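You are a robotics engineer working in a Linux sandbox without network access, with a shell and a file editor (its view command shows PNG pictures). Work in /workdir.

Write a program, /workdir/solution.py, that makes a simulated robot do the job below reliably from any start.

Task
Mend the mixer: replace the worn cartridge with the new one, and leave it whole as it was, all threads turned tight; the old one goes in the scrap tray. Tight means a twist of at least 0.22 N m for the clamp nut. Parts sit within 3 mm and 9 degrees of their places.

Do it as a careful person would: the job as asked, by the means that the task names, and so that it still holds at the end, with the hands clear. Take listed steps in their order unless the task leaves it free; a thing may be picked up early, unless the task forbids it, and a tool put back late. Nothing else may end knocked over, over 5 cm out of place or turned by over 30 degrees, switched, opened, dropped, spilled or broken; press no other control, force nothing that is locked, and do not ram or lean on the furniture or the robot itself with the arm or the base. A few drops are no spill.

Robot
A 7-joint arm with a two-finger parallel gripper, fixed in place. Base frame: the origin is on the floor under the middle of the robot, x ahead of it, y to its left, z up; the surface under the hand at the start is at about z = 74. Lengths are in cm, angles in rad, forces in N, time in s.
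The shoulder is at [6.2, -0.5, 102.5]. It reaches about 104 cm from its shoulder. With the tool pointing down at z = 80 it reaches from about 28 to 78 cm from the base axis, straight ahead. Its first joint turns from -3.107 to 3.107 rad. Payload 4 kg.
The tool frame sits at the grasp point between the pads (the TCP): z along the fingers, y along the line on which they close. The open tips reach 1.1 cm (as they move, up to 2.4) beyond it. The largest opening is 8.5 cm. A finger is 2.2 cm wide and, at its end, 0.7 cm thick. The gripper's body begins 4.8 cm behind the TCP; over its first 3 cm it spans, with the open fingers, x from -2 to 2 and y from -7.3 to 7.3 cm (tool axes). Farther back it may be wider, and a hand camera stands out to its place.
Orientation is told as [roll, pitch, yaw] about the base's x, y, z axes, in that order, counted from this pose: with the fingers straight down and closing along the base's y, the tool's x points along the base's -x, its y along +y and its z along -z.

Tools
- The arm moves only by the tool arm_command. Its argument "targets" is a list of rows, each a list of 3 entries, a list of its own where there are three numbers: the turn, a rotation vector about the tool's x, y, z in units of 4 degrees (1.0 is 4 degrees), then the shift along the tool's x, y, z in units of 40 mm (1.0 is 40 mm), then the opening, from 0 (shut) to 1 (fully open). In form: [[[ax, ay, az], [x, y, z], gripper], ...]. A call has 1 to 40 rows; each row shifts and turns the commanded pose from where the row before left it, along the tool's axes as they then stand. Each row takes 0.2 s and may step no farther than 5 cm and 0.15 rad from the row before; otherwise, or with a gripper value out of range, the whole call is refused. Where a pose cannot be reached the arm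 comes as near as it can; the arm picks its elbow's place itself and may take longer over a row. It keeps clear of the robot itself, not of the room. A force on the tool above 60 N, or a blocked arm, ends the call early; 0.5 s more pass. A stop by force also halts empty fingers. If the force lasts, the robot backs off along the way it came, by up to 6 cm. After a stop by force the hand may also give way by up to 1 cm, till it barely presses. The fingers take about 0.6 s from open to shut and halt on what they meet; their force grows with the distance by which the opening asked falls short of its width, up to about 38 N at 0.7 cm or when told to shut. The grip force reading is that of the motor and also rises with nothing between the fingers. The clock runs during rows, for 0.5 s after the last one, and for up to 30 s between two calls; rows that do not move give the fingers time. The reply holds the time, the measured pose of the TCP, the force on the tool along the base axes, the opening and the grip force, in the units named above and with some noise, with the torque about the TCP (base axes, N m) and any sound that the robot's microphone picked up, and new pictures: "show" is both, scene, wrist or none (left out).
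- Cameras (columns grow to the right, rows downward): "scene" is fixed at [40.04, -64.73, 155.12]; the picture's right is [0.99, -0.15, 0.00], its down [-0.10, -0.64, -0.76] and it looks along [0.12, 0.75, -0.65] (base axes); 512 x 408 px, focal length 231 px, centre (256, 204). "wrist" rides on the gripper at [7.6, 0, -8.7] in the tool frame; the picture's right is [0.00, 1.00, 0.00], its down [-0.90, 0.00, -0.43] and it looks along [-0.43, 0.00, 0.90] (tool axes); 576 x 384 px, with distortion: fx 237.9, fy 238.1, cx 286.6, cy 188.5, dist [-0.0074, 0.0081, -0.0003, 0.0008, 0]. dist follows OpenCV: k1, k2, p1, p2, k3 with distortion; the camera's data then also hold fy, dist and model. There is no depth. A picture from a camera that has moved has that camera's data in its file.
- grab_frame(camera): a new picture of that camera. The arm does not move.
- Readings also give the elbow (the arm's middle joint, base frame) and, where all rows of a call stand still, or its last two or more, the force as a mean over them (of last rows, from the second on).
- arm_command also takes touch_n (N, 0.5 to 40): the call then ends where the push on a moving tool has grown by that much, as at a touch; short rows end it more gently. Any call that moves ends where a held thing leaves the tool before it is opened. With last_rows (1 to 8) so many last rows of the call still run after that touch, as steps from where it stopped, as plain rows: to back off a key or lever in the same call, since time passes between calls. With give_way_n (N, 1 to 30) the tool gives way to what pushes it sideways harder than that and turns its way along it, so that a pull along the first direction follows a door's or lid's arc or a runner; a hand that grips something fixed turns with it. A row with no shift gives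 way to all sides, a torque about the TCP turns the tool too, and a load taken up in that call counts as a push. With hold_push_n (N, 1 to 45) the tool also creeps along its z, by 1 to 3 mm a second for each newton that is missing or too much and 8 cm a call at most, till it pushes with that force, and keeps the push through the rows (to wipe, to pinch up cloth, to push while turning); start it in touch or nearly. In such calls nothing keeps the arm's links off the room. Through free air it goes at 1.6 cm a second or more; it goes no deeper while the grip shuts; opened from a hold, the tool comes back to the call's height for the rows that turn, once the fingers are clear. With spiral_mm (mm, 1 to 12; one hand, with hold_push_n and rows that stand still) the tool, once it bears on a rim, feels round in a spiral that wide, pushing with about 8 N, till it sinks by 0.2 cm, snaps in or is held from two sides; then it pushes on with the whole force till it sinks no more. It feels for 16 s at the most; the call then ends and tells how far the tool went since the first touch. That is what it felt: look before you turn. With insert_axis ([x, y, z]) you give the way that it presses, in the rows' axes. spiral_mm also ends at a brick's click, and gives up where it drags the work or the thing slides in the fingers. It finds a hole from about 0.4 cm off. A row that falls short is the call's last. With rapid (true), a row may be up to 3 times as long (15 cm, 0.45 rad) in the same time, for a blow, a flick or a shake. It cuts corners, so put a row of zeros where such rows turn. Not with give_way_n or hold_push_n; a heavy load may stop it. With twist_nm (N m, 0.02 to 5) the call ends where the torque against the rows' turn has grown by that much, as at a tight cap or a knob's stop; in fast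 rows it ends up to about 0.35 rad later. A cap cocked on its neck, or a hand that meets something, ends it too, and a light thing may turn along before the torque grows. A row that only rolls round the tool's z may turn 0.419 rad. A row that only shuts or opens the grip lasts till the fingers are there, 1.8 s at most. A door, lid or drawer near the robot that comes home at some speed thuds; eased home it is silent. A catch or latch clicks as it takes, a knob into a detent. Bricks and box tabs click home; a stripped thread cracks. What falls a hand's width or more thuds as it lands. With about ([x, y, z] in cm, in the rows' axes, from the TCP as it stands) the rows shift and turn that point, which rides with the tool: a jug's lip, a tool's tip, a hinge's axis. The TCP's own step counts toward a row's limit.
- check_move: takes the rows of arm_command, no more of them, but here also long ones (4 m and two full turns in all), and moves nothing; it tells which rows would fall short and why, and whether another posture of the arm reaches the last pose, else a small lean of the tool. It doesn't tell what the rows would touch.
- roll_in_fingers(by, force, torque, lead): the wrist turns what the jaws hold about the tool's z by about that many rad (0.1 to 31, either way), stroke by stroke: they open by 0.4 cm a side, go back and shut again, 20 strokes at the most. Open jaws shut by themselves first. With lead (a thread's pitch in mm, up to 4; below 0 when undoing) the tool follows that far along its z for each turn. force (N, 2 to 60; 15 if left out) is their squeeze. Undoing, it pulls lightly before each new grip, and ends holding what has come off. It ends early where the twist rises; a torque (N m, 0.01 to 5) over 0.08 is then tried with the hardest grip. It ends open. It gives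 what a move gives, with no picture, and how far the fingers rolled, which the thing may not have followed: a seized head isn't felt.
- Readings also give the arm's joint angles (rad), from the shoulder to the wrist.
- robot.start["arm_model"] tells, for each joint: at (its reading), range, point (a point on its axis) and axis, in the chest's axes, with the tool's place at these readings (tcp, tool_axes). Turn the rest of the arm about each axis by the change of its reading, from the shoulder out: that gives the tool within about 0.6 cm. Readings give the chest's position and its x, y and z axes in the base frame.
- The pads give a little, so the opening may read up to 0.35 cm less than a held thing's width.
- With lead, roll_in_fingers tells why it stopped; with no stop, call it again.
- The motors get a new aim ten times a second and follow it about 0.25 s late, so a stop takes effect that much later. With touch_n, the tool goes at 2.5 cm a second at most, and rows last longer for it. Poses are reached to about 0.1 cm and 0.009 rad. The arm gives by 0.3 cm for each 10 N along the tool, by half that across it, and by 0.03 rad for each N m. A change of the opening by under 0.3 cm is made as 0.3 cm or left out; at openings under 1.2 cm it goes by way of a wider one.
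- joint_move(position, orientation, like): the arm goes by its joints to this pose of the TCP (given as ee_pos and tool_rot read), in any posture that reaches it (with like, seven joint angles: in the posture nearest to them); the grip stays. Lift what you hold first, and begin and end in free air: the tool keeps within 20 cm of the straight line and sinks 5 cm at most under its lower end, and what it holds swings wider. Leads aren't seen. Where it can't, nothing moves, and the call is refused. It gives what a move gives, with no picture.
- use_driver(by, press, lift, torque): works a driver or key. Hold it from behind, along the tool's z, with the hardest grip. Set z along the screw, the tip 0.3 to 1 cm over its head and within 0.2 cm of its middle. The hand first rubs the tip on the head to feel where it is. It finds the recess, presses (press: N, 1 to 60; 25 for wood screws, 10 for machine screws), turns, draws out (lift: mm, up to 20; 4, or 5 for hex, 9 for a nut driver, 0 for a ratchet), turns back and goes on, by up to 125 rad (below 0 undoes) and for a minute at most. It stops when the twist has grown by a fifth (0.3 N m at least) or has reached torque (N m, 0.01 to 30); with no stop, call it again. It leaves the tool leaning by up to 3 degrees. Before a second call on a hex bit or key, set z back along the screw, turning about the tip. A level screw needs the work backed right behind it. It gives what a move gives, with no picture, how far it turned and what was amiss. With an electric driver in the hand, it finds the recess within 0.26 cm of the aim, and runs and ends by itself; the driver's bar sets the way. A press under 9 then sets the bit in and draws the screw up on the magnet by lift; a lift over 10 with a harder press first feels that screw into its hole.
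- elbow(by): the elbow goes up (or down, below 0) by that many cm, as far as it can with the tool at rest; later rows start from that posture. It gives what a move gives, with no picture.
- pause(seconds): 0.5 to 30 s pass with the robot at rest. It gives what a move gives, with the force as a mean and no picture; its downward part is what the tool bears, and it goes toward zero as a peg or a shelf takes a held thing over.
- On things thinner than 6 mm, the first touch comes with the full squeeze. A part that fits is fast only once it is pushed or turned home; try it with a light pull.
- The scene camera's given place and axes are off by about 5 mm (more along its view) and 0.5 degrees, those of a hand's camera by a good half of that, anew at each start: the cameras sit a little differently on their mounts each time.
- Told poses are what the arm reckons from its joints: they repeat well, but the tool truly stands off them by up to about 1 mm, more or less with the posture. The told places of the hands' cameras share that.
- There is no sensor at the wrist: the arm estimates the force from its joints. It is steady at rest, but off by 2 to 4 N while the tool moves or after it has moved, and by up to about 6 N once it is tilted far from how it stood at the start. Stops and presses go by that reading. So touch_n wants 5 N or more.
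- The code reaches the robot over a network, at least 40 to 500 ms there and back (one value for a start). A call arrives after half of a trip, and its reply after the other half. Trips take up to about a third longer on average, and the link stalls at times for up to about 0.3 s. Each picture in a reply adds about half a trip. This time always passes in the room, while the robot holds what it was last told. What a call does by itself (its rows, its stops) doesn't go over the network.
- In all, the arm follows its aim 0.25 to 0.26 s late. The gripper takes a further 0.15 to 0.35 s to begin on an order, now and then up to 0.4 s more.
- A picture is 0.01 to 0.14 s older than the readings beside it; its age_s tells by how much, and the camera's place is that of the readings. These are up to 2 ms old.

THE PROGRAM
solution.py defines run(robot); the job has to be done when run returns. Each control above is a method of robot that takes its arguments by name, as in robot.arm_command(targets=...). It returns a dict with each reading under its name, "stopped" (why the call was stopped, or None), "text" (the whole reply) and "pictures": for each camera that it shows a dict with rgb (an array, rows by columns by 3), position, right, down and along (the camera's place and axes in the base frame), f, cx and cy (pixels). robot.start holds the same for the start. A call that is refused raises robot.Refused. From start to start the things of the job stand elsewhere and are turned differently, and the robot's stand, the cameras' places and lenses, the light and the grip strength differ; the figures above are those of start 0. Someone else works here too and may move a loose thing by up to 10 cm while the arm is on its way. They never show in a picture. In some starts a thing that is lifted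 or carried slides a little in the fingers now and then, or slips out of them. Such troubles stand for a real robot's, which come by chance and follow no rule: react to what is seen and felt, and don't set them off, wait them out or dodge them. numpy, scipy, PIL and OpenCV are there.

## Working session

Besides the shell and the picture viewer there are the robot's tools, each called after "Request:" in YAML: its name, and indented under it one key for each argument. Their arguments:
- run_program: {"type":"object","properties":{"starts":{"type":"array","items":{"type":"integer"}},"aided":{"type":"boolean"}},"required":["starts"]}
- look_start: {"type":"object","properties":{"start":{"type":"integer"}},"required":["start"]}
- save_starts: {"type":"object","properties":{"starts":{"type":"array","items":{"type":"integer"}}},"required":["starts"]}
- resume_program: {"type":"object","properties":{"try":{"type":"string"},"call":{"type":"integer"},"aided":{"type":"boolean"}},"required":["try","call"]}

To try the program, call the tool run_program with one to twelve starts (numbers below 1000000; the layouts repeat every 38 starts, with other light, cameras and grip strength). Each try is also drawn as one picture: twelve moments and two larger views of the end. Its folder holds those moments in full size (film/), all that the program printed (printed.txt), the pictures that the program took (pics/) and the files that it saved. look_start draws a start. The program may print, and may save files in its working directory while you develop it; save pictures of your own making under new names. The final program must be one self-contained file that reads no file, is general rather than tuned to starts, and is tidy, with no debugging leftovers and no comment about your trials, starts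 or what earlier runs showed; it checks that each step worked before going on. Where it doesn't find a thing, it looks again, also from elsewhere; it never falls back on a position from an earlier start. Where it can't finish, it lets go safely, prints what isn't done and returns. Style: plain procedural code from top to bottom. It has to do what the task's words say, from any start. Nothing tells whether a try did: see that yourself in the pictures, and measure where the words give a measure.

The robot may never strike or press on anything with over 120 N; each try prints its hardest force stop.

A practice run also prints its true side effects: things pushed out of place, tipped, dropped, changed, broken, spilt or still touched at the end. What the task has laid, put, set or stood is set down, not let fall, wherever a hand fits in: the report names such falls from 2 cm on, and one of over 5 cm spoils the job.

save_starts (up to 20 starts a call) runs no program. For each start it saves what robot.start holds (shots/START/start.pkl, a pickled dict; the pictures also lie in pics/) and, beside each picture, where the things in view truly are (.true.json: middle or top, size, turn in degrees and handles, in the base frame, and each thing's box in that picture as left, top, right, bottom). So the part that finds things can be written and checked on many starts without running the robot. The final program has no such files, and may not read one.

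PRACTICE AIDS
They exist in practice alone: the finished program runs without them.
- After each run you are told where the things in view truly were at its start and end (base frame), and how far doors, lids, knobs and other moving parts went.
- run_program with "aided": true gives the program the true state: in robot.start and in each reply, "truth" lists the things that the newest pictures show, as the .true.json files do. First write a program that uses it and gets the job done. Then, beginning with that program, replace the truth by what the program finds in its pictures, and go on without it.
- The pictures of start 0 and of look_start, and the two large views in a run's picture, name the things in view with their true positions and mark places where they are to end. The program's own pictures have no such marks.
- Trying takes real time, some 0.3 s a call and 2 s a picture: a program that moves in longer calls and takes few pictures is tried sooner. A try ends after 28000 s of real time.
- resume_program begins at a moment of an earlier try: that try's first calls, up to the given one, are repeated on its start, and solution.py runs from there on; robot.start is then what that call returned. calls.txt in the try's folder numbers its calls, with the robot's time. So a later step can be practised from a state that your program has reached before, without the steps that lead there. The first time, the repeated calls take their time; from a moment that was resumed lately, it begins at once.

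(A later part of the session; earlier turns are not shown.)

```bash
cd /workdir && cat src/p1_model.py src/p2_vision.py
```

```text
"""Mend the mixer: strip it, scrap the worn cartridge, fit the new one and build it up again.

Lengths are in cm and angles in rad. A pose is a 4 x 4 matrix in the base frame. A part's own frame has
its origin in the middle of its foot, z up its axis and x toward the back of the mixer, away from the spout.
"""
from itertools import product
from operator import attrgetter, itemgetter
from types import SimpleNamespace

import cv2
import numpy as np
from numpy.linalg import inv, norm
from scipy.spatial.transform import Rotation

TABLE = 74.0                            # height of the table top
TRAVEL = 19.5                           # tool height over the table at which it and its load clear the mixer
HIGH = 35.0                             # tool height for an overview
LOW = 7.0                               # tool height for carrying a part across bare table
SHOULDER = np.array([6.2, 0.0, 102.5])
UPPER_ARM, FOREARM, HAND = 42.1, 31.4, 31.0
DRAW_BACK = 4.0                         # how far the hand draws back from what it has put down
HEADROOM = 4.0                          # free height under the spout
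UP = np.array([0.0, 0.0, 1.0])
NUT_PITCH_MM, NUT_TORQUE = 2, 0.35
MAP_HALF, MAP_CELL = 60, 0.5            # the map of the table round the mixer
ON_TABLE = (1e-4, 1e-4, 0.1, 0.5, 0.5, 1e-3)    # how far the turn and place of a thing on the table may be off

GREEN, SLATE, PALE, RED, BRASS, BLUE, HOLE, OTHER, UNSEEN = range(9)
# log(red / green) and log(blue / green) of each colour, once the table's green is scaled to grey
HUES = [(GREEN, 0, 0), (SLATE, 0.07, 0.2), (PALE, 0.15, 0.04), (PALE, 0.28, -0.22),
        (RED, 0.7, 0.05), (BRASS, 0.36, -0.8), (BLUE, -0.15, 0.5)]

state = SimpleNamespace()               # the robot, its last reading and what is known of the scene


# ---------------------------------------------------------------- geometry

def rigid(turn=(0, 0, 0), shift=(0, 0, 0)):
    pose = np.eye(4)
    pose[:3, :3] = Rotation.from_rotvec(turn).as_matrix()
    pose[:3, 3] = shift
    return pose


def apply(pose, points):
    return np.asarray(points) @ pose[:3, :3].T + pose[:3, 3]


def shifted(pose, shift):
    pose = pose.copy()
    pose[:3, 3] += shift
    return pose


def unit(vector):
    return np.asarray(vector) / norm(vector)


def level(angle):
    return np.array([np.cos(angle), np.sin(angle), 0])


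def heading(pose):
    return np.arctan2(pose[1, 0], pose[0, 0])


def bearing(place):
    return np.arctan2(place[1] - SHOULDER[1], place[0] - SHOULDER[0])


def reach_of(place):
    return norm((place - SHOULDER)[:2])


def lean_of(tool):
    return np.arccos(min(-tool[2, 2], 1))


def wrap(angle):
    return (angle + np.pi) % (2 * np.pi) - np.pi


def turns(count):
    return np.arange(count) * 2 * np.pi / count


def drum(*profile, y=0.0):
    """Corners of a round body, from pairs of radius and height."""
    a = turns(48)
    return np.vstack([np.column_stack([r * np.cos(a), y + r * np.sin(a), z + 0 * a]) for r, z in profile])


def slab(*sections, y=0.0):
    """Corners of a body along x, from sections of x, half width, bottom and top."""
    return np.array([(x, y + side * half, z) for x, half, *heights in sections
                     for side in (-1, 1) for z in heights])


def raised(shape, height):
    return [(colour, corners + height * UP) for colour, corners in shape]


def corners_of(shape):
    return np.vstack([corners for _, corners in shape])


def resting(shape, up, place, headings):
    """Poses of a shape that lies at a place with its own direction `up` upward, one for each heading."""
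    pose = rigid(Rotation.align_vectors([UP], [unit(up)])[0].as_rotvec())
    pose[2, 3] = -apply(pose, corners_of(shape))[:, 2].min()
    return [rigid(angle * UP, place) @ pose for angle in headings]


# ---------------------------------------------------------------- the things of the job
# A shape is a list of convex pieces, each with its colour.

def cartridge(colour):
    return [(colour, drum((1.75, 0), (1.75, 3.75))), (PALE, drum((1.15, 3.75), (1.15, 5.3))),
            (PALE, slab((0.48, 0.48, 5.3, 7.75), (-0.48, 0.48, 5.3, 7.75))),
            (PALE, slab((1.7, 0.34, 3.2, 3.75), (2.05, 0.34, 3.2, 3.75)))]


LEVER = [(PALE, drum((1.95, 0), (1.95, 2.5), (1.7, 2.75))),
         (PALE, slab((-1.6, 1.35, 2.15, 2.65), (-7.1, 1.05, 2.95, 3.4), (-7.38, 0.75, 2.95, 3.4))),
         (HOLE, slab((0.52, 0.52, -0.01), (-0.52, 0.52, -0.01)))]
LEVER_TOP = [(PALE, drum((1.6, 2.75))), (PALE, slab((-1, 1.35, 2.6), (-7.05, 0.98, 3.25), (-7.35, 0.7, 3.25)))]
DOME = [(PALE, drum((2.74, 0), (2.74, 2.3), (2.6, 3.1), (1.8, 3.27))), (HOLE, drum((1.28, 3.28)))]
RING = [(RED, drum((1.7, 0), (1.7, 0.95))), (HOLE, drum((1.2, 0.96)))]
NUT = [(BRASS, drum((2.35, 0), (2.35, 1.65))), (HOLE, drum((1.2, 1.66)))]
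TRAY_FLOOR, PLATE_TOP = 0.4, 0.8
TRAY = [(RED, slab((5.3, 6.3, 0, TRAY_FLOOR), (-5.3, 6.3, 0, TRAY_FLOOR)))]
TRAY += [(RED, slab((5.4 * side, 6.4, 0, 3), (5.1 * side, 6.4, 0, 3))) for side in (-1, 1)]
TRAY += [(RED, slab((5.4, 0.15, 0, 3), (-5.4, 0.15, 0, 3), y=y)) for y in (-6.25, 6.25)]
PLATE = [(SLATE, slab((5, 5.04, 0, PLATE_TOP), (-6.04, 5.04, 0, PLATE_TOP)))]
PLATE += [(SLATE, slab((1.14, 1.12, 0, 0.37), (-1.14, 1.12, 0, 0.37), y=y)) for y in (-6.1, 6.1)]
PLATE += [(PALE, drum((0.46, 0.6), y=y)) for y in (-6.24, 6.24)]
SPOUT = slab((-2, 1.8, 4.2, 6.8), (-11.7, 1.5, 4.4, 7.6))
BODY = [(OTHER, drum((3.2, 0.8), (2.8, 9.5), (2.2, 10.7))), (OTHER, SPOUT)]
MIXER = PLATE + BODY + [(OTHER, corners) for _, corners in raised(DOME[:1], 9.5) + raised(LEVER[:2], 12.85)]
OPENED_MIXER = PLATE + BODY + [(BRASS, drum((2.32, 11.3))), (RED, drum((1.7, 11.3), (1.7, 12.3))),
                               (PALE, drum((1.2, 12.31))), raised(cartridge(PALE), 7.0)[2]]


def rest(up, across, centre, depth, width, then=None, spins=1, spares=(), face=None):
    """A way in which a part lies, and how it is gripped then; all in the part's frame.

    The fingers close along `across` on `centre`, which is `depth` beyond the TCP and `width` wide. The grip
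    fits `spins` ways round the part's axis. `then` is turned upward next, on the way to standing upright.
    `spares` are rougher grips, which serve only to move the part aside. `face` is all that shows of a chrome
    part when its sides mirror the table.
    """
    return SimpleNamespace(up=unit(up), across=unit(across), centre=np.array(centre, float), depth=depth,
                           width=width, then=then, spins=spins, spares=spares, face=face)


def round_rests(height, depth, width):
    middle = (0, 0, height)
    return [rest(UP, (0, 1, 0), middle, depth, width, spins=12),
            rest((1, 0, 0), (0, 1, 0), middle, depth, width, then=(0.4, 0, 0.92)),
            rest(-UP, (0, 1, 0), middle, depth, width, then=(1, 0, 0), spins=12)]


STANDING_STEM = rest(UP, (0, 1, 0), (0, 0, 6.55), 1.3, 1.24, spins=12)      # by its faces or by its corners
LYING_STEM = rest((1, 0, 0), (0, 1, 0), (0, 0, 6.8), 1.3, 1.24)
HANDLE = rest(UP, (0, 1, 0), (-5, 0, 2.5), 1.7, 2.45)
CARTRIDGE_RESTS = [rest(UP, (0, 1, 0), (0, 0, 6.55), 1.3, 1.0, spins=4, spares=[STANDING_STEM]),
                   rest((1, 0, 0), (0, 1, 0), (0, 0, 1.9), 1.4, 3.5, then=UP, spares=[LYING_STEM])]
LEVER_RESTS = [rest(UP, (0, 1, 0), (0, 0, 1.4), 1.4, 4.0, spares=[HANDLE], face=LEVER_TOP),
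               rest((0.45, 0, 0.89), (0, 1, 0), (0, 0, 1.7), 1.4, 4.0, then=UP, spares=[HANDLE], face=LEVER_TOP),
               rest((-0.08, 0, -1), (1, 0, 0), (0, 0, 0.8), 1.85, 4.0, then=(0, 1, 0), spares=[HANDLE])]
LEVER_RESTS += [rest((0.13, side, 0), (0.14, 0, 1), (-4.2, 0, 2.8), 1.3, 0.6, then=(-0.12, 0.45 * side, 0.89))
                for side in (-1, 1)]


def loose(shape, rests, seat=0.0, entry=0.0, top=0.0, straddle=0.0, push=8):
    """A loose thing. The first of its rests is the upright one.

    In the mixer its foot is at the height `seat`, and it starts to bear `entry` above that. It is pressed home
    with `push` N on its `top`, by the fingertips held `straddle` apart.
    """
    return SimpleNamespace(shape=shape, rests=rests, seat=seat, entry=entry, top=top, straddle=straddle, push=push)


PARTS = {
    'lever': loose(LEVER, LEVER_RESTS, seat=12.85, top=2.8),
    'trim dome': loose(DOME, round_rests(1.5, 1.1, 5.5), seat=9.5, entry=0.1, top=3.27, straddle=2.8, push=40),
    'limit ring': loose(RING, round_rests(0.55, 2.0, 3.4)[:2], seat=11.3, top=0.95, straddle=2.7),
    'clamp nut': loose(NUT, round_rests(0.85, 1.65, 4.75), seat=9.6, entry=0.6, top=1.65, straddle=3.0),
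    'worn cartridge': loose(cartridge(PALE), CARTRIDGE_RESTS, seat=7.0, top=7.75),
    'new cartridge': loose(cartridge(BLUE), CARTRIDGE_RESTS, seat=7.0, entry=2.7, top=7.75, push=30),
    'scrap tray': loose(TRAY, [rest(UP, (0, 1, 0), (0, 0, 0), 0, 0)]),
}


# ---------------------------------------------------------------- pictures

def prepared(picture, fingers=True):
    """A picture with its camera's pose, a colour class for each pixel and tones for finding edges."""
    rgb = picture['rgb'].astype(np.float32)
    smooth = cv2.GaussianBlur(rgb, (0, 0), 0.7)
    red, green, blue = np.moveaxis(smooth, 2, 0)
    greenish = (green > 1.02 * red) & (green > 1.08 * blue) & (green > 50)
    table = np.median(smooth[greenish], axis=0) if greenish.any() else np.float32([100, 100, 100])
    light = np.log(smooth / table + 0.04)
    redness, blueness = light[..., 0] - light[..., 1], light[..., 2] - light[..., 1]
    nearest = np.argmin([1.7 * (redness - r) ** 2 + (blueness - b) ** 2 for _, r, b in HUES], axis=0)
    colours = np.uint8([hue[0] for hue in HUES])[nearest]
    colours[(colours == SLATE) & (light[..., 1] > 0)] = PALE
    colours[(colours == PALE) & (cv2.dilate(np.uint8(colours == RED), np.ones((5, 5))) > 0)] = GREEN    # blurred edges
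    if fingers:
        colours[228:] = UNSEEN          # they fill the lower part of the hand camera's view
    pose = np.eye(4)
    pose[:3] = np.column_stack([picture[key] for key in ('right', 'down', 'along', 'position')])
    tones = rgb * (130 / table[1]) @ np.float32([[0.35, 1.5, 0], [0.45, -1.5, -1], [0.2, 0, 1]])
    return dict(picture, pose=pose, colours=colours, tones=tones, hidden=np.zeros_like(colours))


def eye_of(view):
    return (view['pose'] @ state.camera)[:3, 3]


def in_front(view, points):
    return apply(inv(view['pose']), points)[:, 2].min() > 1


def project(view, points):
    """Pixels of points in the base frame."""
    seen = apply(inv(view['pose'] @ state.camera), points)
    x, y = np.moveaxis(seen[..., :2] / np.maximum(seen[..., 2:], 0.01), -1, 0)
    k1, k2, p1, p2, k3 = view.get('dist', np.zeros(5))
    r2 = np.minimum(x * x + y * y, 4)
    swell = 1 + r2 * (k1 + r2 * (k2 + r2 * k3))
    x, y = (x * swell + 2 * p1 * x * y + p2 * (r2 + 2 * x * x),
            y * swell + 2 * p2 * x * y + p1 * (r2 + 2 * y * y))
    return np.stack([view['f'] * x + view['cx'], view.get('fy', view['f']) * y + view['cy']], axis=-1)


def sample(image, pixels, outside=0, how=cv2.INTER_NEAREST):
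    pixels = np.clip(pixels, -9, 9999).astype(np.float32)
    return cv2.remap(image, pixels, None, how, borderValue=outside)


def table_grid(centre, half, cell):
    steps = np.arange(-round(half / cell), round(half / cell) + 1) * cell
    x, y = np.meshgrid(centre[0] + steps, centre[1] + steps)
    return np.dstack([x, y, TABLE + 0 * x])


def fill(image, pixels, value):
    """Fills the convex hull of some pixels and gives the hull's corners by their numbers."""
    hull = cv2.convexHull(pixels.astype(np.float32), returnPoints=False)[:, 0]
    cv2.fillConvexPoly(image, np.round(np.clip(pixels[hull], -9999, 9999) * 16).astype(np.int32), value, shift=4)
    return hull


def far_to_near(shape, pose, eye):
    """The pieces in the order of painting. A round hole shows from both ends of the part."""
    eye = apply(inv(pose), eye)
    end_on = abs(unit(eye)[2]) > 0.85
    return sorted(shape, key=lambda piece: 0 if end_on and piece[0] == HOLE and len(piece[1]) > 4
                  else -norm(piece[1].mean(axis=0) - eye))


def match(view, shape, poses, radius, cell=0.2):
    """Slides each pose over the table, up to `radius`, and gives (score, pose) where the colours agree best."""
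    eye, corners = eye_of(view), corners_of(shape)

    def shadow(points):
        return (eye + (points - eye) * (eye[2] - TABLE) / (eye[2] - points[:, 2:]))[:, :2]

    shadows = shadow(np.vstack([apply(pose, corners) for pose in poses]))
    centre = (shadows.min(axis=0) + shadows.max(axis=0)) / 2
    half, reach = round((abs(shadows - centre).max() + 1.5) / cell), round(radius / cell)
    seen = sample(view['colours'], project(view, table_grid(centre, (half + reach) * cell, cell)), UNSEEN)
    best = -1, poses[0]
    for pose in poses:
        pieces = far_to_near(shape, pose, eye)
        label = np.zeros((2 * half + 1, 2 * half + 1), np.uint8)
        for number, (_, points) in enumerate(pieces, 1):
            fill(label, (shadow(apply(pose, points)) - centre) / cell + half, number)
        gap = cv2.distanceTransform(np.uint8(label == 0), cv2.DIST_L2, 3) * cell
        areas = [(GREEN, (gap > 0.2) & (gap < 1.2))]
        areas += [(colour, label == number) for number, (colour, _) in enumerate(pieces, 1) if colour < HOLE]
        stamps = {}
        for colour, area in areas:
            stamps[colour] = stamps.get(colour, 0) + np.float32(area / np.sqrt(max(area.sum(), 1)))
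        scores = np.prod([cv2.matchTemplate(np.float32(seen == colour), stamp, cv2.TM_CCORR) / max(stamp.sum(), 1e-6)
                          for colour, stamp in stamps.items()], axis=0)
        _, score, _, spot = cv2.minMaxLoc(cv2.GaussianBlur(scores, (0, 0), 0.7))
        if score > best[0]:
            nearer = (eye[2] - apply(pose, corners)[:, 2].mean()) / (eye[2] - TABLE)
            best = score, shifted(pose, [*(np.subtract(spot, reach) * cell * nearer), 0])
    return best


def outline(view, shape, pose):
    """Points on the edges that a shape shows in a view (in its own frame), and their normals in the picture."""
    pieces = far_to_near(shape, pose, eye_of(view))
    label = np.zeros(view['colours'].shape, np.uint8)
    found = []
    for number, (_, corners) in enumerate(pieces, 1):
        pixels = project(view, apply(pose, corners))
        hull = fill(label, pixels, number)
        hull = np.append(hull, hull[0])
        length = np.append(0, np.cumsum(norm(np.diff(pixels[hull], axis=0), axis=1)))
        along = np.arange(0, min(length[-1], 1500), 1.5)
        points = np.column_stack([np.interp(along, length, values) for values in corners[hull].T])
        side = np.diff(pixels[hull], axis=0)[np.searchsorted(length, along, 'right') - 1]
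        found.append((points, side[:, ::-1] * [1, -1] / norm(side, axis=1, keepdims=True), number + 0 * along))
    points, normals, own = (np.concatenate(values) for values in zip(*found))
    own, pixels = own.astype(int), project(view, apply(pose, points))
    inside, outside = (sample(label, (pixels + step * normals)[None], 255)[0] for step in (-1.5, 1.5))
    colours = np.full(256, GREEN)
    colours[1:len(pieces) + 1] = [colour for colour, _ in pieces]
    shown = (inside == own) & (outside < own) & (colours[outside] != colours[own]) & (colours[own] != OTHER)
    shown &= sample(view['hidden'], pixels[None])[0] == 0
    return points[shown], normals[shown]


def edge_slopes(view, pixels, normals):
    """How sharply the picture changes across edge points."""
    ahead, behind = (sample(view['tones'], pixels + step * normals[:, None], 0, cv2.INTER_CUBIC) for step in (1, -1))
    return norm(ahead - behind, axis=2)


def nearest_edges(view, pixels, normals, reach, slide):
    """For points of an outline, the nearest edge in the picture and a weight for its clearness.

    With `slide`, the outline as a whole is first slid by up to so many pixels to where it fits best.
    """
    if slide:
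        shifts = np.mgrid[-slide:slide + 1, -slide:slide + 1].reshape(2, -1).T
        fits = np.minimum(edge_slopes(view, pixels[:, None] + shifts, normals), 50).sum(axis=0)
        pixels = pixels + shifts[fits.argmax()]
    steps = np.arange(-reach - 0.25, reach + 0.3, 0.25)
    slopes = edge_slopes(view, pixels[:, None] + normals[:, None] * steps[:, None], normals)
    before, here, after, steps = slopes[:, :-2], slopes[:, 1:-1], slopes[:, 2:], steps[1:-1]
    merit = np.where((here >= before) & (here > after), np.sqrt(here) * np.exp(-0.5 * (steps / reach) ** 2), 0)
    peak = np.arange(len(pixels)), merit.argmax(axis=1)
    bend = np.maximum(2 * here[peak] - before[peak] - after[peak], 1e-3)
    offsets = steps[peak[1]] + np.clip(0.125 * (after[peak] - before[peak]) / bend, -0.2, 0.2)
    return pixels + offsets[:, None] * normals, np.clip((here[peak] - 4) / 20, 0, 1) * (merit[peak] > 0)


def fit(views, shape, pose, spread, slide=0, calibrate=False):
    """Moves a shape till its outline lies on the edges in the views; gives the share that does, and the pose.

    `spread` is how far the pose may be off: turns about and shifts along the base's x, y and z.
    With `calibrate`, the camera's error on its mount is fitted too and kept.
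    """
    spread, camera = np.append(spread, [0.004] * 3 + [0.3] * 3 if calibrate else []), state.camera

    def posed(guess):
        change = guess * spread
        if calibrate:
            state.camera = camera @ rigid(change[6:9], change[9:])
        return rigid(change[:3], pose[:3, 3] + change[3:6]) @ shifted(pose, -pose[:3, 3])

    def misses(guess):
        moved = posed(guess)
        return np.concatenate([((project(view, apply(moved, points)) - edges) * normals).sum(axis=1)
                               for view, points, normals, edges, _ in found])

    guess = np.zeros(len(spread))
    for reach in (3.5, 2.5, 2, 1.5, 1.5):
        moved, found = posed(guess), []
        for view in views:
            points, normals = outline(view, shape, moved)
            if len(points):
                pixels = project(view, apply(moved, points))
                found.append((view, points, normals, *nearest_edges(view, pixels, normals, reach, slide)))
        if not found:
            return 0, pose
        miss, clearness = misses(guess), np.concatenate([entry[-1] for entry in found])
        slopes = np.column_stack([misses(guess + 1e-3 * step) - miss for step in np.eye(len(guess))]) / 1e-3
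        step, weights, slide = 0 * guess, clearness / 4, 0
        for _ in range(8):
            step = -np.linalg.solve(slopes.T @ (slopes * weights[:, None]) + np.eye(len(guess)),
                                    slopes.T @ (weights * miss) + guess)
            weights = clearness / 4 / (1 + ((miss + slopes @ step) / (0.35 * reach)) ** 2) ** 2
        guess = guess + step
    return np.mean(clearness * (abs(misses(guess)) < 1)), posed(guess)
```

```bash
cd /workdir && cat src/p3_arm.py src/p4_plan.py
```

```text
# ---------------------------------------------------------------- the arm

class Setback(Exception):
    """A step has not worked, and may be tried again."""


def hand_at(position, yaw, pitch=0.0, roll=0.0):
    tool = rigid(shift=position)
    tool[:3, :3] = Rotation.from_euler('xyz', [roll, pitch, yaw]).as_matrix() * [-1, 1, -1]
    return tool


def coordinates(tool, twist=0.0):
    """Position, yaw, pitch and roll of a tool pose, the yaw unwound to suit that twist of the last joint."""
    roll, pitch, yaw = Rotation.from_matrix(tool[:3, :3] * [-1, 1, -1]).as_euler('xyz')
    middle = bearing(tool[:3, 3]) + np.pi + twist
    return np.array([*tool[:3, 3], middle + wrap(yaw - middle), pitch, roll])


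def measured():
    return hand_at(state.reading['ee_pos'], *state.reading['tool_rot'][::-1])


def turn_of(pose):
    return Rotation.from_matrix(pose[:3, :3]).as_rotvec()


def note(reply, aim=None):
    """Keeps a reply, and the estimate of the commanded pose, from which the next rows will count."""
    state.reading = dict(reply, ee_pos=reply['ee_pos'] - state.sag * UP)
    if aim is None or reply['stopped'] or norm(state.reading['ee_pos'] - aim[:3, 3]) > 0.2:
        state.aim = measured()
    else:
        error = inv(aim) @ measured()
        state.aim = aim @ rigid(0.35 * turn_of(error), 0.35 * error[:3, 3])
    log_reply(reply)  #DEV
    return reply['stopped']


def command(steps, aim, **options):
    """Sends steps of the tool, and gives the reason if they were stopped. Notices a load that slips out."""
    rows = [[list(np.degrees(turn_of(step)) / 4), list(step[:3, 3] / 4), state.opening / 8.5] for step in steps]
    stopped = note(state.robot.arm_command(targets=rows, **options), aim)
    load = state.load
    if load and ('left the tool' in (stopped or '') or state.reading['width'] < 0.7 * load.width):
        state.load = None
        note(state.robot.pause(seconds=3))
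        if state.reading['width'] > 0.2:        # the fingers have caught it again, or shut on the stem above it
            set_down(load.width)
        raise Setback(f'the {load.name} has slipped')
    return stopped


def move(tool, step=3.0, **guard):
    """Goes straight to a pose; with a guard, tells whether that has stopped the tool on the way."""
    for _ in range(6):
        start, end = coordinates(state.aim, state.reading['joint angles'][6]), coordinates(tool)
        if abs(wrap(end[3] - start[3])) < 0.05:
            end[3] = start[3] + wrap(end[3] - start[3])
        count = int(max(norm((end - start)[:3]) / step, norm((end - start)[3:]) / 0.14)) + 1
        poses = [hand_at(point[:3], *point[3:]) for point in np.linspace(start, end, count + 1)[:41]]
        stopped = command([inv(a) @ b for a, b in zip(poses, poses[1:])], poses[-1], **guard)
        if stopped and 'left the tool' not in stopped:
            if guard:
                return True
            raise Setback(f'the arm was stopped: {stopped}')
        if not stopped and count <= 40 and norm((state.aim - tool)[:3, 3]) < 0.5:
            return False
    raise Setback('the arm does not get to its aim')


def stay(rows, **options):
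    return command([np.eye(4)] * rows, state.aim, **options)


def aloft(tool, height=TRAVEL):
    return shifted(tool, max(0, TABLE + height - tool[2, 3]) * UP)


def drawn_back(tool, by=DRAW_BACK):
    return shifted(tool, -by * tool[:3, 2])


def strain(tool):
    """How awkward a pose of the tool is for the arm; infinite if it can't take it, draw back and rise from it."""
    wrists = np.array([tool, drawn_back(tool), aloft(tool)])[:, :3, 3] - HAND * tool[:3, 2] - SHOULDER
    span, out = norm(wrists, axis=1), norm(wrists[:, :2], axis=1)
    if out.min() < 24 or span.max() > UPPER_ARM + FOREARM - 0.5:
        return np.inf
    at_wrist = np.arccos((span ** 2 + FOREARM ** 2 - UPPER_ARM ** 2) / (2 * span * FOREARM))
    slope = np.arcsin(wrists[:, 2] / span) - at_wrist           # of the forearm, with the elbow up
    if np.any(np.arctan2(tool[2, 2], wrists[:, :2] @ tool[:2, 2] / out) > slope + 0.1):
        return np.inf                                           # the wrist would flip over
    x, y, z = (np.column_stack([wrists[:, :2] * (np.cos(slope) / out)[:, None], np.sin(slope)]) @ tool[:3, :3]).T
    yaw = wrap(heading(tool) - bearing(tool[:3, 3]))
    twist, bend = max(abs(yaw), *abs(yaw + wrap(np.arctan2(y, x) - yaw))), np.arccos(z)
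    return twist ** 2 / 4 + lean_of(tool) ** 2 if twist < 2.7 and bend.min() > 0.3 and bend.max() < 1.92 else np.inf


def within_reach(tool):
    """A pose, drawn toward the shoulder as far as the arm needs."""
    while strain(tool) == np.inf and reach_of(tool[:3, 3]) > 55:
        tool = shifted(tool, -0.5 * level(bearing(tool[:3, 3])))
    return tool


def upright(tool, height):
    """A pose at a height over this one, with the hand hanging straight down."""
    return within_reach(hand_at(aloft(tool, height)[:3, 3], coordinates(tool)[3]))


def travel(tool, opening=None, height=TRAVEL):
    """Rises to a height, and goes over a pose at that height. On the way the hand hangs straight down."""
    if state.aim[2, 3] < TABLE + height - 0.3:
        move(aloft(state.aim, height), step=2)
    if opening is not None:
        state.opening = opening
    for end in (state.aim, tool):
        if lean_of(end) > 0.35:
            move(upright(end, height))
    move(aloft(tool, height))


def perch(toward):
    """Takes the empty hand to a lookout high over the table, and the arm into its plain posture, elbow up."""
    tool = hand_at([*(SHOULDER + 48 * level(toward))[:2], TABLE + HIGH], toward + np.pi, 0.3)
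    try:
        note(state.robot.joint_move(position=list(tool[:3, 3]), orientation=[0, 0.3, wrap(toward + np.pi)],
                                    like=[toward, 0.4, 0, 1.3, 0, 1.3, 0]))
    except state.robot.Refused:
        move(tool)


def unwind():
    """Brings the arm back into its plain posture, if its elbow has swung far out or its wrist has flipped over."""
    joints = state.reading['joint angles']
    if abs(joints[2]) > 1.3 or joints[5] < 0:
        log('UNWIND', joints)  #DEV
        move(aloft(state.aim), step=2)
        move(upright(state.aim, HIGH))
        perch(bearing(state.aim[:3, 3]))


def height_over(tool):
    return state.reading['ee_pos'][2] - tool[2, 3]


def lower(tool, beyond=0.0):
    """Feels its way down to a pose, or a little beyond it; gives how far above the pose it has stopped.

    The force is only an estimate, so a touch short of the pose has to be felt twice at the same height.
    """
    if height_over(tool) > 5:
        move(shifted(tool, 4 * UP), step=0.5, touch_n=10)
    touch = np.inf
    while move(shifted(tool, -beyond * UP), step=0.25, touch_n=6) and 0.25 < height_over(tool) < touch - 0.15:
        touch = height_over(tool)
        log('   early touch', round(touch, 2))  #DEV
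    return height_over(tool)


def fingertips(opening):
    """How far the fingertips reach beyond the TCP."""
    return np.interp(opening, [0, 4, 5.5, 8.5], [2.4, 2.3, 2.06, 1.1])


def clearing(width):
    """The opening with which the fingers pass over a thing."""
    return width + min(1.1 + width / 2, 2.4)


def grasp(name, tool, pose, width, up):
    """Lowers the hand onto a part, shuts it and checks the width. `up` is the way the part is to be put down."""
    state.failed.append(tool)
    if lower(tool) > 0.5:
        raise Setback(f'the fingers meet something on the way down to the {name}')
    error = (inv(measured()) @ tool)[:3, 3] * [1, 0, 1]         # across the jaws, the part centres itself
    state.opening = 0
    stay(2)
    if not -0.3 < state.reading['width'] - width < 0.17:
        let_go(width)
        raise Setback(f'the fingers have missed the {name}')
    state.load = SimpleNamespace(name=name, held=shifted(inv(tool) @ pose, error), up=up, met=0, blot=False,
                                 width=min(width, state.reading['width']))
    state.failed.pop()
    state.poses.pop(name, None)
    state.handled.add(name)


def let_go(width):
    state.load, state.opening = None, clearing(width)
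    stay(2)


def set_down(width):
    """Lowers what is in the fingers onto whatever is under it, and lets it go."""
    state.load = None
    lower(shifted(state.aim, (TABLE - state.aim[2, 3]) * UP))
    let_go(width)


# ---------------------------------------------------------------- the map of the table, and plans

def things():
    """Name, shape and pose of all that stands on the table."""
    stack = [(OTHER, corners) for name, high in state.mounted.items()
             for _, corners in raised(PARTS[name].shape, PARTS[name].seat + high)]
    others = [(name, PARTS[name].shape, pose) for name, pose in state.poses.items()]
    return [('mixer', PLATE + BODY + stack, state.mixer)] + others


def seat_of(name):
    return shifted(state.mixer, PARTS[name].seat * UP)


def middle_of(name, pose):
    return apply(pose, corners_of(PARTS[name].shape)).mean(axis=0)


def cells(points):
    return (points[..., :2] - state.mixer[:2, 3] + MAP_HALF) / MAP_CELL


def read_map(grid, points):
    columns, rows = np.clip(np.round(cells(points)).astype(int), 0, len(grid) - 1).T
    return grid[rows, columns]


def distances(mask):
    """How far each cell of a mask is from its edge, in cells."""
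    return cv2.distanceTransform(np.uint8(mask), cv2.DIST_L2, 5)


def height_map(without=None, below=np.inf, margin=1):
    """How high things stand on each cell, leaving out one of them and all that only begins above a height.

    What has never shown as bare table is taken to rise steeply. All is widened by a margin of so many cells.
    """
    solids = [(name, apply(pose, corners)) for name, shape, pose in things() for _, corners in shape]
    known = np.uint8(state.bare)
    for _, points in solids:
        fill(known, cells(points), 1)
    heights = np.clip(2 * (distances(known == 0) * MAP_CELL - 0.7), 0, 27)
    for name, points in sorted(solids, key=lambda solid: solid[1][:, 2].max()):
        if name != without and points[:, 2].min() < TABLE + below:
            fill(heights, cells(points), float(points[:, 2].max() - TABLE))
    return cv2.dilate(heights, np.ones((2 * margin + 1, 2 * margin + 1)))


def tray_margin(points):
    """How far inside the tray's walls a point is, or the outermost of several."""
    if 'scrap tray' not in state.poses:
        return -np.inf
    return np.min([5.1, 6.1] - abs(apply(inv(state.poses['scrap tray']), points)[..., :2]))


def ground_under(place):
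    """The height of the table, the tray's floor or the mixer's plate, whichever is under a place."""
    on_plate = max(abs(apply(inv(state.mixer), place)[:2] + [0.5, 0])) < 5
    return TABLE + PLATE_TOP * on_plate + TRAY_FLOOR * (tray_margin(place) > 0)


def under_spout(name, pose):
    x, y, _ = apply(inv(state.mixer) @ pose, corners_of(PARTS[name].shape)).T
    return y.min() < 1.8 and y.max() > -1.8 and x.min() < -2 and x.max() > -12


def hand_points(width):
    """Points on the hand, in the tool's frame, as it closes on or opens from that width, or stays shut."""
    half = clearing(width) / 2 if width else 0
    sections = [(z, 1.1, width / 2, half + 0.7) for z in (fingertips(width), 1.2, 0.4, -0.4)]
    sections += [(-1.3, 1.1, half, half + 1.5), (-2.1, 1.25, half, half + 2.2), (-3, 1.4, half, half + 3),
                 (-3.9, 1.7, half, half + 3.5), (-4.8, 2, 0, 5.6 + 0.4 * half), (-6.3, 2, 0, 7), (-7.8, 2, 0, 7.3)]
    fingers = [(x, side * y, z) for z, wide, inner, outer in sections for side in (-1, 1)
               for x in (-wide, 0, wide) for y in np.linspace(inner, outer, 4)]
    camera = list(product((5, 7.6, 10.3), (-2.5, 0, 2.5), (-7.6, -11)))
    wrist = drum((4, -7.8), (4.6, -12), (4.6, -17), (4.8, -22), (4.8, -28))[::3]
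    return np.vstack([fingers, camera, wrist])


def clearance(tool, hand, heights):
    points = apply(tool, hand)
    return np.min(points[:, 2] - TABLE - read_map(heights, points), initial=np.inf)


def grips(way, pose, tilts, heights):
    """The poses of the tool that grip a part, each with the part's pose as that grip sees it."""
    centre, tips = apply(pose, way.centre), hand_points(way.width)[:24]
    for spin, flip, tilt in product(turns(way.spins), (0, np.pi), tilts):
        spun = pose @ rigid(spin * UP)
        across = spun[:3, :3] @ way.across
        tool = drawn_back(hand_at(centre, np.arctan2(-across[0], across[1]) + flip, tilt), way.depth)
        tool = shifted(tool, max(0, 0.2 - clearance(tool, tips, heights)) * UP)
        deep_enough = apply(tool, tips)[:, 2].min() < centre[2] - 0.25
        if deep_enough and all(norm(tool - failed) > 0.3 for failed in state.failed):
            yield tool, pose if way.then is None else spun


def carrying_height(tool):
    """How high the load is carried to a pose: low, if it comes from the table and the way is clear."""
    if state.aim[2, 3] > TABLE + LOW - 1:
        return TRAVEL
    load, heights = state.load, height_map(margin=4)
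    points = np.vstack([hand_points(load.width), apply(load.held, corners_of(PARTS[load.name].shape))])
    stations = [aloft(state.aim, LOW), upright(state.aim, LOW), upright(tool, LOW), aloft(tool, LOW)]
    path = np.vstack([np.linspace(coordinates(a), coordinates(b), 30) for a, b in zip(stations, stations[1:])])
    clear = all(clearance(hand_at(point[:3], *point[3:]), points, heights) > 1.5 for point in path)
    return LOW if clear else TRAVEL


def on_table(name, up):
    """Poses in which a part can be put down, each with a cost.

    A good spot is in easy reach, has room round it, and the way to it is short and leads over no other thing.
    The upper parts of the mixer lie farther out, since they come off first and go back last.
    """
    shape, room = PARTS[name].shape, distances(height_map(name) == 0) * MAP_CELL
    start, spots = state.poses.get(name, state.aim)[:3, 3], table_grid(state.mixer[:3, 3], 42, 3).reshape(-1, 3)
    crossing = np.mean([read_map(room, places) < 2.5 for places in np.linspace(start, spots, 30)], axis=0)
    costs = (np.maximum(abs(norm((spots - SHOULDER)[:, :2], axis=1) - 54) - 10, 0) / 5
             - np.minimum(read_map(room, spots), 10) / 3
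             + (crossing + 0.15) * norm((spots - start)[:, :2], axis=1) / 8
             + abs(norm(spots - state.mixer[:3, 3], axis=1) - 8 * len(state.mounted)) / 20)
    goals = []
    for spot in np.argsort(costs)[:40]:
        for turn, pose in enumerate(resting(shape, up, spots[spot], heading(state.mixer) + turns(12))):
            if read_map(room, apply(pose, corners_of(shape))).min() > 2.5:
                goals.append((costs[spot] - costs.min() + 0.4 * (turn > 0), pose))
    return goals


def in_tray(name, up):
    """Poses in which a part can be put into the scrap tray, each with a cost."""
    shape, middle = PARTS[name].shape, state.poses['scrap tray'][:3, 3]
    poses = [pose for spot in table_grid(middle, 4, 1).reshape(-1, 3)
             for pose in resting(shape, up, spot + TRAY_FLOOR * UP, heading(state.mixer) + turns(12))]
    margins = [tray_margin(apply(pose, corners_of(shape))) for pose in poses]
    widest = max(margins)
    return [(widest - margin, pose) for margin, pose in zip(margins, poses) if margin > 1]


def best_goal(goals, held, hand, heights):
    """(cost, pose) of the goal that is easiest to get to with a part held like this; the cost may be infinite."""
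    tools = [pose @ inv(held) for _, pose in goals]
    costs = [cost + strain(tool) for (cost, _), tool in zip(goals, tools)]
    for index in np.argsort(costs):
        if heights is None or all(clearance(drawn_back(tools[index], by), hand, heights) > 0.05
                                  for by in (0, DRAW_BACK / 2, DRAW_BACK)):
            return costs[index], goals[index][1]
    return np.inf, None


def plan(name, way, pose, goals, mounting=False, margin=1):
    """The easiest grip on a part that can take it to one of the goals, or None."""
    if under_spout(name, pose):
        return None
    tilts = [0] if mounting else np.radians([0, 12, -12, 24, -24, 35, -35, 45, -45, 55, -55])
    hand, heights = hand_points(way.width), height_map(name, margin=margin)
    least, best = np.inf, None
    for tool, seen in sorted(grips(way, pose, tilts, heights), key=lambda grip: strain(grip[0])):
        if strain(tool) < least and clearance(tool, hand, heights) > 0.05:
            cost, goal = best_goal(goals, inv(tool) @ seen, hand, None if mounting else heights)
            if strain(tool) + cost < least:
                least, best = strain(tool) + cost, SimpleNamespace(tool=tool, width=way.width, pose=seen, goal=goal)
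    return best


def plan_onward(name, way, pose):
    """The plan that takes a part to where it belongs, or turns it toward upright first; or None."""
    if name == 'worn cartridge':
        return plan(name, way, pose, in_tray(name, way.up))
    if way.then is not None:
        return plan(name, way, pose, on_table(name, way.then))
    return plan(name, way, pose, [(0, seat_of(name))], mounting=True)


def plan_shift(name, way, pose):
    """The plan that takes a part, as it lies, to a place and heading from which it can go onward; or None."""
    for margin, grip in product((1, 0), (way, *way.spares)):
        goals = on_table(name, way.up)
        while choice := plan(name, grip, pose, goals, margin=margin):
            if plan_onward(name, way, choice.goal):
                return choice
            goals = [(cost, goal) for cost, goal in goals if norm((goal - choice.goal) / [1, 1, 1, 15]) > 0.6]
    return None


def draws(name, way, pose):
    """Paths on which the leaning hand slides in to a part under the spout, to draw it out."""
    tilts = np.radians([24, -24, 35, -35, 45, -45, 55, -55])
    tools = [tool for tool, _ in grips(way, pose, tilts, height_map(name, HEADROOM))]
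    for length, tool in product((4, 6, 8), sorted(tools, key=strain)):
        out = -unit(tool[:3, 2] * [1, 1, 0])
        if under_spout(name, pose) and not under_spout(name, shifted(pose, 0.8 * length * out)):
            yield [shifted(tool, along * out) for along in range(length, -1, -1)]


def pushes(name, pose):
    """Paths on which the shut fingers push a part toward more room or easier reach, the best first."""
    points = apply(pose, corners_of(PARTS[name].shape))
    middle, free = points.mean(axis=0), TABLE + height_map(name) < points[:, 2].min() + 0.3
    room = (distances(free) - 5 * distances(~free)) * MAP_CELL

    def ease(shift):
        return read_map(room, points + shift).mean() - max(reach_of(middle + shift), 64) / 2

    shifts = [length * level(angle) for length in (2, 5) for angle in turns(12)]
    shifts = sorted((shift for shift in shifts if ease(shift) > ease(0)), key=ease, reverse=True)
    for shift, over, tilt, yaw in product(shifts, (0.5, PLATE_TOP + 0.5), (0, 0.35, -0.35, 0.8, -0.8), turns(12)):
        x, y, _ = middle - max((middle - points) @ unit(shift)) * unit(shift)
        tool = drawn_back(hand_at([x, y, TABLE + over + abs(tilt) / 2], yaw, tilt), fingertips(0))
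        yield [shifted(tool, step) for step in np.linspace(-2 * unit(shift), shift, 6)]


def first_clear(name, paths, width):
    """The first path on which the hand can come down beside a part and slide along, even under the spout; or None."""
    hand, everything, heights, floors = hand_points(width), height_map(), height_map(name), height_map(name, HEADROOM)
    for path in paths:
        low = apply(path[0], hand)[:, 2] < TABLE + HEADROOM
        if clearance(path[0], hand, everything) > 0.05 and all(
                strain(tool) < np.inf and clearance(tool, hand[low], floors) > 0.05
                and clearance(tool, hand[~low], heights) > 0.05 for tool in path):
            return path
    return None
```

```bash
cd /workdir && cat src/p5_look.py
```

```text
# ---------------------------------------------------------------- looking for things

def snap():
    return prepared(state.robot.grab_frame(camera='wrist')['pictures']['wrist'])


def map_colours(view):
    return sample(view['colours'], project(view, table_grid(state.mixer[:3, 3], MAP_HALF, MAP_CELL)), UNSEEN)


def note_bare(view):
    state.bare |= cv2.morphologyEx(np.uint8(map_colours(view) == GREEN), cv2.MORPH_OPEN, np.ones((3, 3))) > 0


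def look(name):
    """A view in which all known things but this one, and all that is much larger than a part, count as table."""
    view = snap()
    note_bare(view)
    colours, known = view['colours'], things()
    spout = apply(state.mixer, SPOUT)
    if in_front(view, spout):
        fill(view['hidden'], project(view, spout), 1)
    if state.load:
        known.append((None, PARTS[state.load.name].shape, measured() @ state.load.held))
    for colour, points in [(colour, apply(pose, corners)) for other, shape, pose in known if other != name
                           for colour, corners in shape]:
        if in_front(view, points):
            area = np.zeros_like(colours)
            fill(area, project(view, points), 1)
            area = cv2.dilate(area, np.ones((5, 5))) > 0
            colours[area & (colours == colour if colour in (SLATE, RED) else colours != UNSEEN)] = GREEN
    radius = 4.5 * view['f'] / (eye_of(view)[2] - TABLE)
    bulk = distances(distances(~np.isin(colours, (GREEN, RED))) < radius) < radius + 3
    colours[bulk & (colours != GREEN)] = UNSEEN
    return view


def look_from(name, place, height, yaw, pitch=0.0):
    """Looks from over a place, or from as near to it as reach and room allow."""
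    tool, heights = within_reach(hand_at([place[0], place[1], TABLE + height], yaw, pitch)), height_map()
    while reach_of(tool[:3, 3]) > 40 and clearance(tool, hand_points(6), heights) < 0.5:
        tool = shifted(tool, -level(bearing(place)))
    travel(tool, 8.5)
    return look(name)


def identify(views, name, place, axis):
    """How a part lies that is near a place in the views: its way, its pose and the merit of the fit.

    The merit counts edges, colours, and bare table all round, which the corner of a larger thing doesn't have.
    A part that was laid on its side with its axis along `axis` is taken not to have swapped ends.
    """
    part, sights = PARTS[name], []
    plain = [(OTHER, corners) for _, corners in part.shape]
    looks = [(way, part.shape, 1) for way in part.rests] + [(way, way.face, 0.8) for way in part.rests if way.face]
    for (way, shape, trust), guide in product(looks, views):
        headings, pose = heading(state.mixer) + turns(1 if way.spins == 12 else 36), rigid(shift=place)
        for radius, cell in ((7, 0.25), (1, 0.1)):
            poses = resting(part.shape, way.up, (*pose[:2, 3], ground_under(apply(pose, way.centre))), headings)
            _, pose = match(guide, shape, [pose for pose in poses if pose[:2, 2] @ axis > -0.6], radius, cell)
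        share, pose = fit(views, shape, pose, ON_TABLE, slide=9 * under_spout(name, pose))
        colour = np.mean([max(0, match(view, shape, [pose], 0.1, 0.1)[0]) for view in views])
        apart = max(match(view, plain, [pose], 0.1, 0.1)[0] for view in views)
        sights.append(SimpleNamespace(way=way, pose=pose, merit=trust * share * np.sqrt(colour) * apart, views=views))
        log('   way', np.round(way.up, 1), round(share, 2), round(colour, 2), round(apart, 2), np.round(pose[:2, 3], 2))  #DEV
    return max(sights, key=attrgetter('merit'))


def inspect(name, place, axis):
    """Looks at a place from straight above and from one side, and again if the part is off the middle."""
    for _ in range(3):
        out = bearing(place)
        side = 1.5 * np.sign(out - bearing(state.mixer[:3, 3]))
        views = [look_from(name, place - 7.6 * level(out), TRAVEL, out + np.pi),
                 look_from(name, place, TRAVEL, out + np.pi + side)]
        sight = identify(views, name, place, axis)
        middle = middle_of(name, sight.pose)
        if sight.merit < 0.1 or norm((middle - place)[:2]) < 3:
            break
        place = middle
    return sight


def likely_places(name, last):
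    """Where a part was last, the patches of its colour in one wide view after another, and under the spout."""
    if last is not None:
        yield middle_of(name, last)
    grid = table_grid(state.mixer[:3, 3], MAP_HALF, MAP_CELL)
    for swing, out in ((0, 50), (0, 36), (-0.45, 50), (0.45, 50), (0, 62), (-0.8, 40), (0.8, 40)):
        toward = bearing(state.mixer[:3, 3]) + swing
        view = look_from(name, SHOULDER + out * level(toward), 34, toward + np.pi, 0.2)
        count, _, sizes, middles = cv2.connectedComponentsWithStats(
            np.uint8(map_colours(view) == PARTS[name].shape[0][0]))
        for patch in sorted(range(1, count), key=lambda patch: -sizes[patch, 4])[:3]:
            place = grid[round(middles[patch, 1]), round(middles[patch, 0])]
            if sizes[patch, 4] * MAP_CELL ** 2 > 3 and 22 < reach_of(place) < 90:
                yield place + (eye_of(view) - place) * 1.5 / (eye_of(view) - place)[2]
    yield apply(state.mixer, (-9.5, 0, 0))


def find(name):
    """Looks for a part on the table until it shows plainly; gives the best sight of it, or None."""
    last, tried, best = state.poses.pop(name, None), [], SimpleNamespace(merit=0)
    for place in likely_places(name, last):
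        if all(norm((place - other)[:2]) > 3 for other in tried):
            tried.append(place)
            sight = inspect(name, place, np.zeros(2) if last is None else last[:2, 2])
            log_sight(name, sight)  #DEV
            best = max(best, sight, key=attrgetter('merit'))
            if best.merit > 0.5:
                break
    if best.merit < 0.2:
        return None
    state.poses[name] = best.pose
    return best


def survey_mixer(shape, stations):
    """Fits the mixer's pose and the camera's place on its mount to views from several sides."""
    views = []
    for turn, height, back in stations:
        yaw = bearing(state.mixer[:3, 3]) + np.pi + turn
        move(within_reach(hand_at(state.mixer[:3, 3] + back * level(yaw) + height * UP, yaw)))
        views.append(snap())
    _, pose = fit(views, shape, state.mixer, ON_TABLE, slide=7, calibrate=True)
    share, state.mixer = fit(views, shape, pose, ON_TABLE, calibrate=True)
    log_mixer(share)  #DEV
    return share, views


def find_mixer():
    """Looks for the mixer's base plate from high up, beginning where the first pictures show the red tray."""
    pictures = state.robot.start['pictures']
    firsts = [prepared(pictures['scene'], fingers=False), prepared(pictures['wrist'])]
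    disc = drum((5.7, 0), (5.7, 1))
    _, tray = max((match(view, [(RED, disc)], [rigid(shift=(40, 0, TABLE))], 110, 1) for view in firsts),
                  key=itemgetter(0))
    for swing in (0.2, -0.3, 0.7, -0.8, 1.2):
        perch(bearing(tray[:3, 3]) + swing)
        views = [snap()]
        score, pose = match(views[0], [(SLATE, disc)], [rigid(shift=(*eye_of(views[0])[:2], TABLE))], 45, 0.5)
        log('plate', round(score, 2), np.round(pose[:2, 3], 1))  #DEV
        for height, least in ((30, 0.1), (22, 0.15)):
            toward, out = bearing(pose[:3, 3]), reach_of(pose[:3, 3])
            if score > least and 35 < out < 80:
                move(hand_at([*(SHOULDER + min(out - 7.6, 62) * level(toward))[:2], TABLE + height], toward + np.pi))
                views.append(snap())
                score, pose = match(views[-1], MIXER, resting(MIXER, UP, pose[:3, 3], turns(72)), 7, 0.25)
                log('mixer', round(score, 2), np.round(pose[:2, 3], 1), round(heading(pose), 2))  #DEV
        if score < 0.25 or len(views) < 3:
            continue
        state.mixer = pose
        share, near = survey_mixer(MIXER, [(0, 20, 7.6), (1.6, 20, 7.6), (1.6, 19, 0), (0, 19, 0),
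                                           (-1.6, 19, 0), (-1.6, 20, 7.6)])
        if share > 0.25:
            state.bare = np.zeros(map_colours(views[0]).shape, bool)
            for view in views + near:
                note_bare(view)
            return True
        state.camera = np.eye(4)
    raise Setback('the mixer is not in sight')
```

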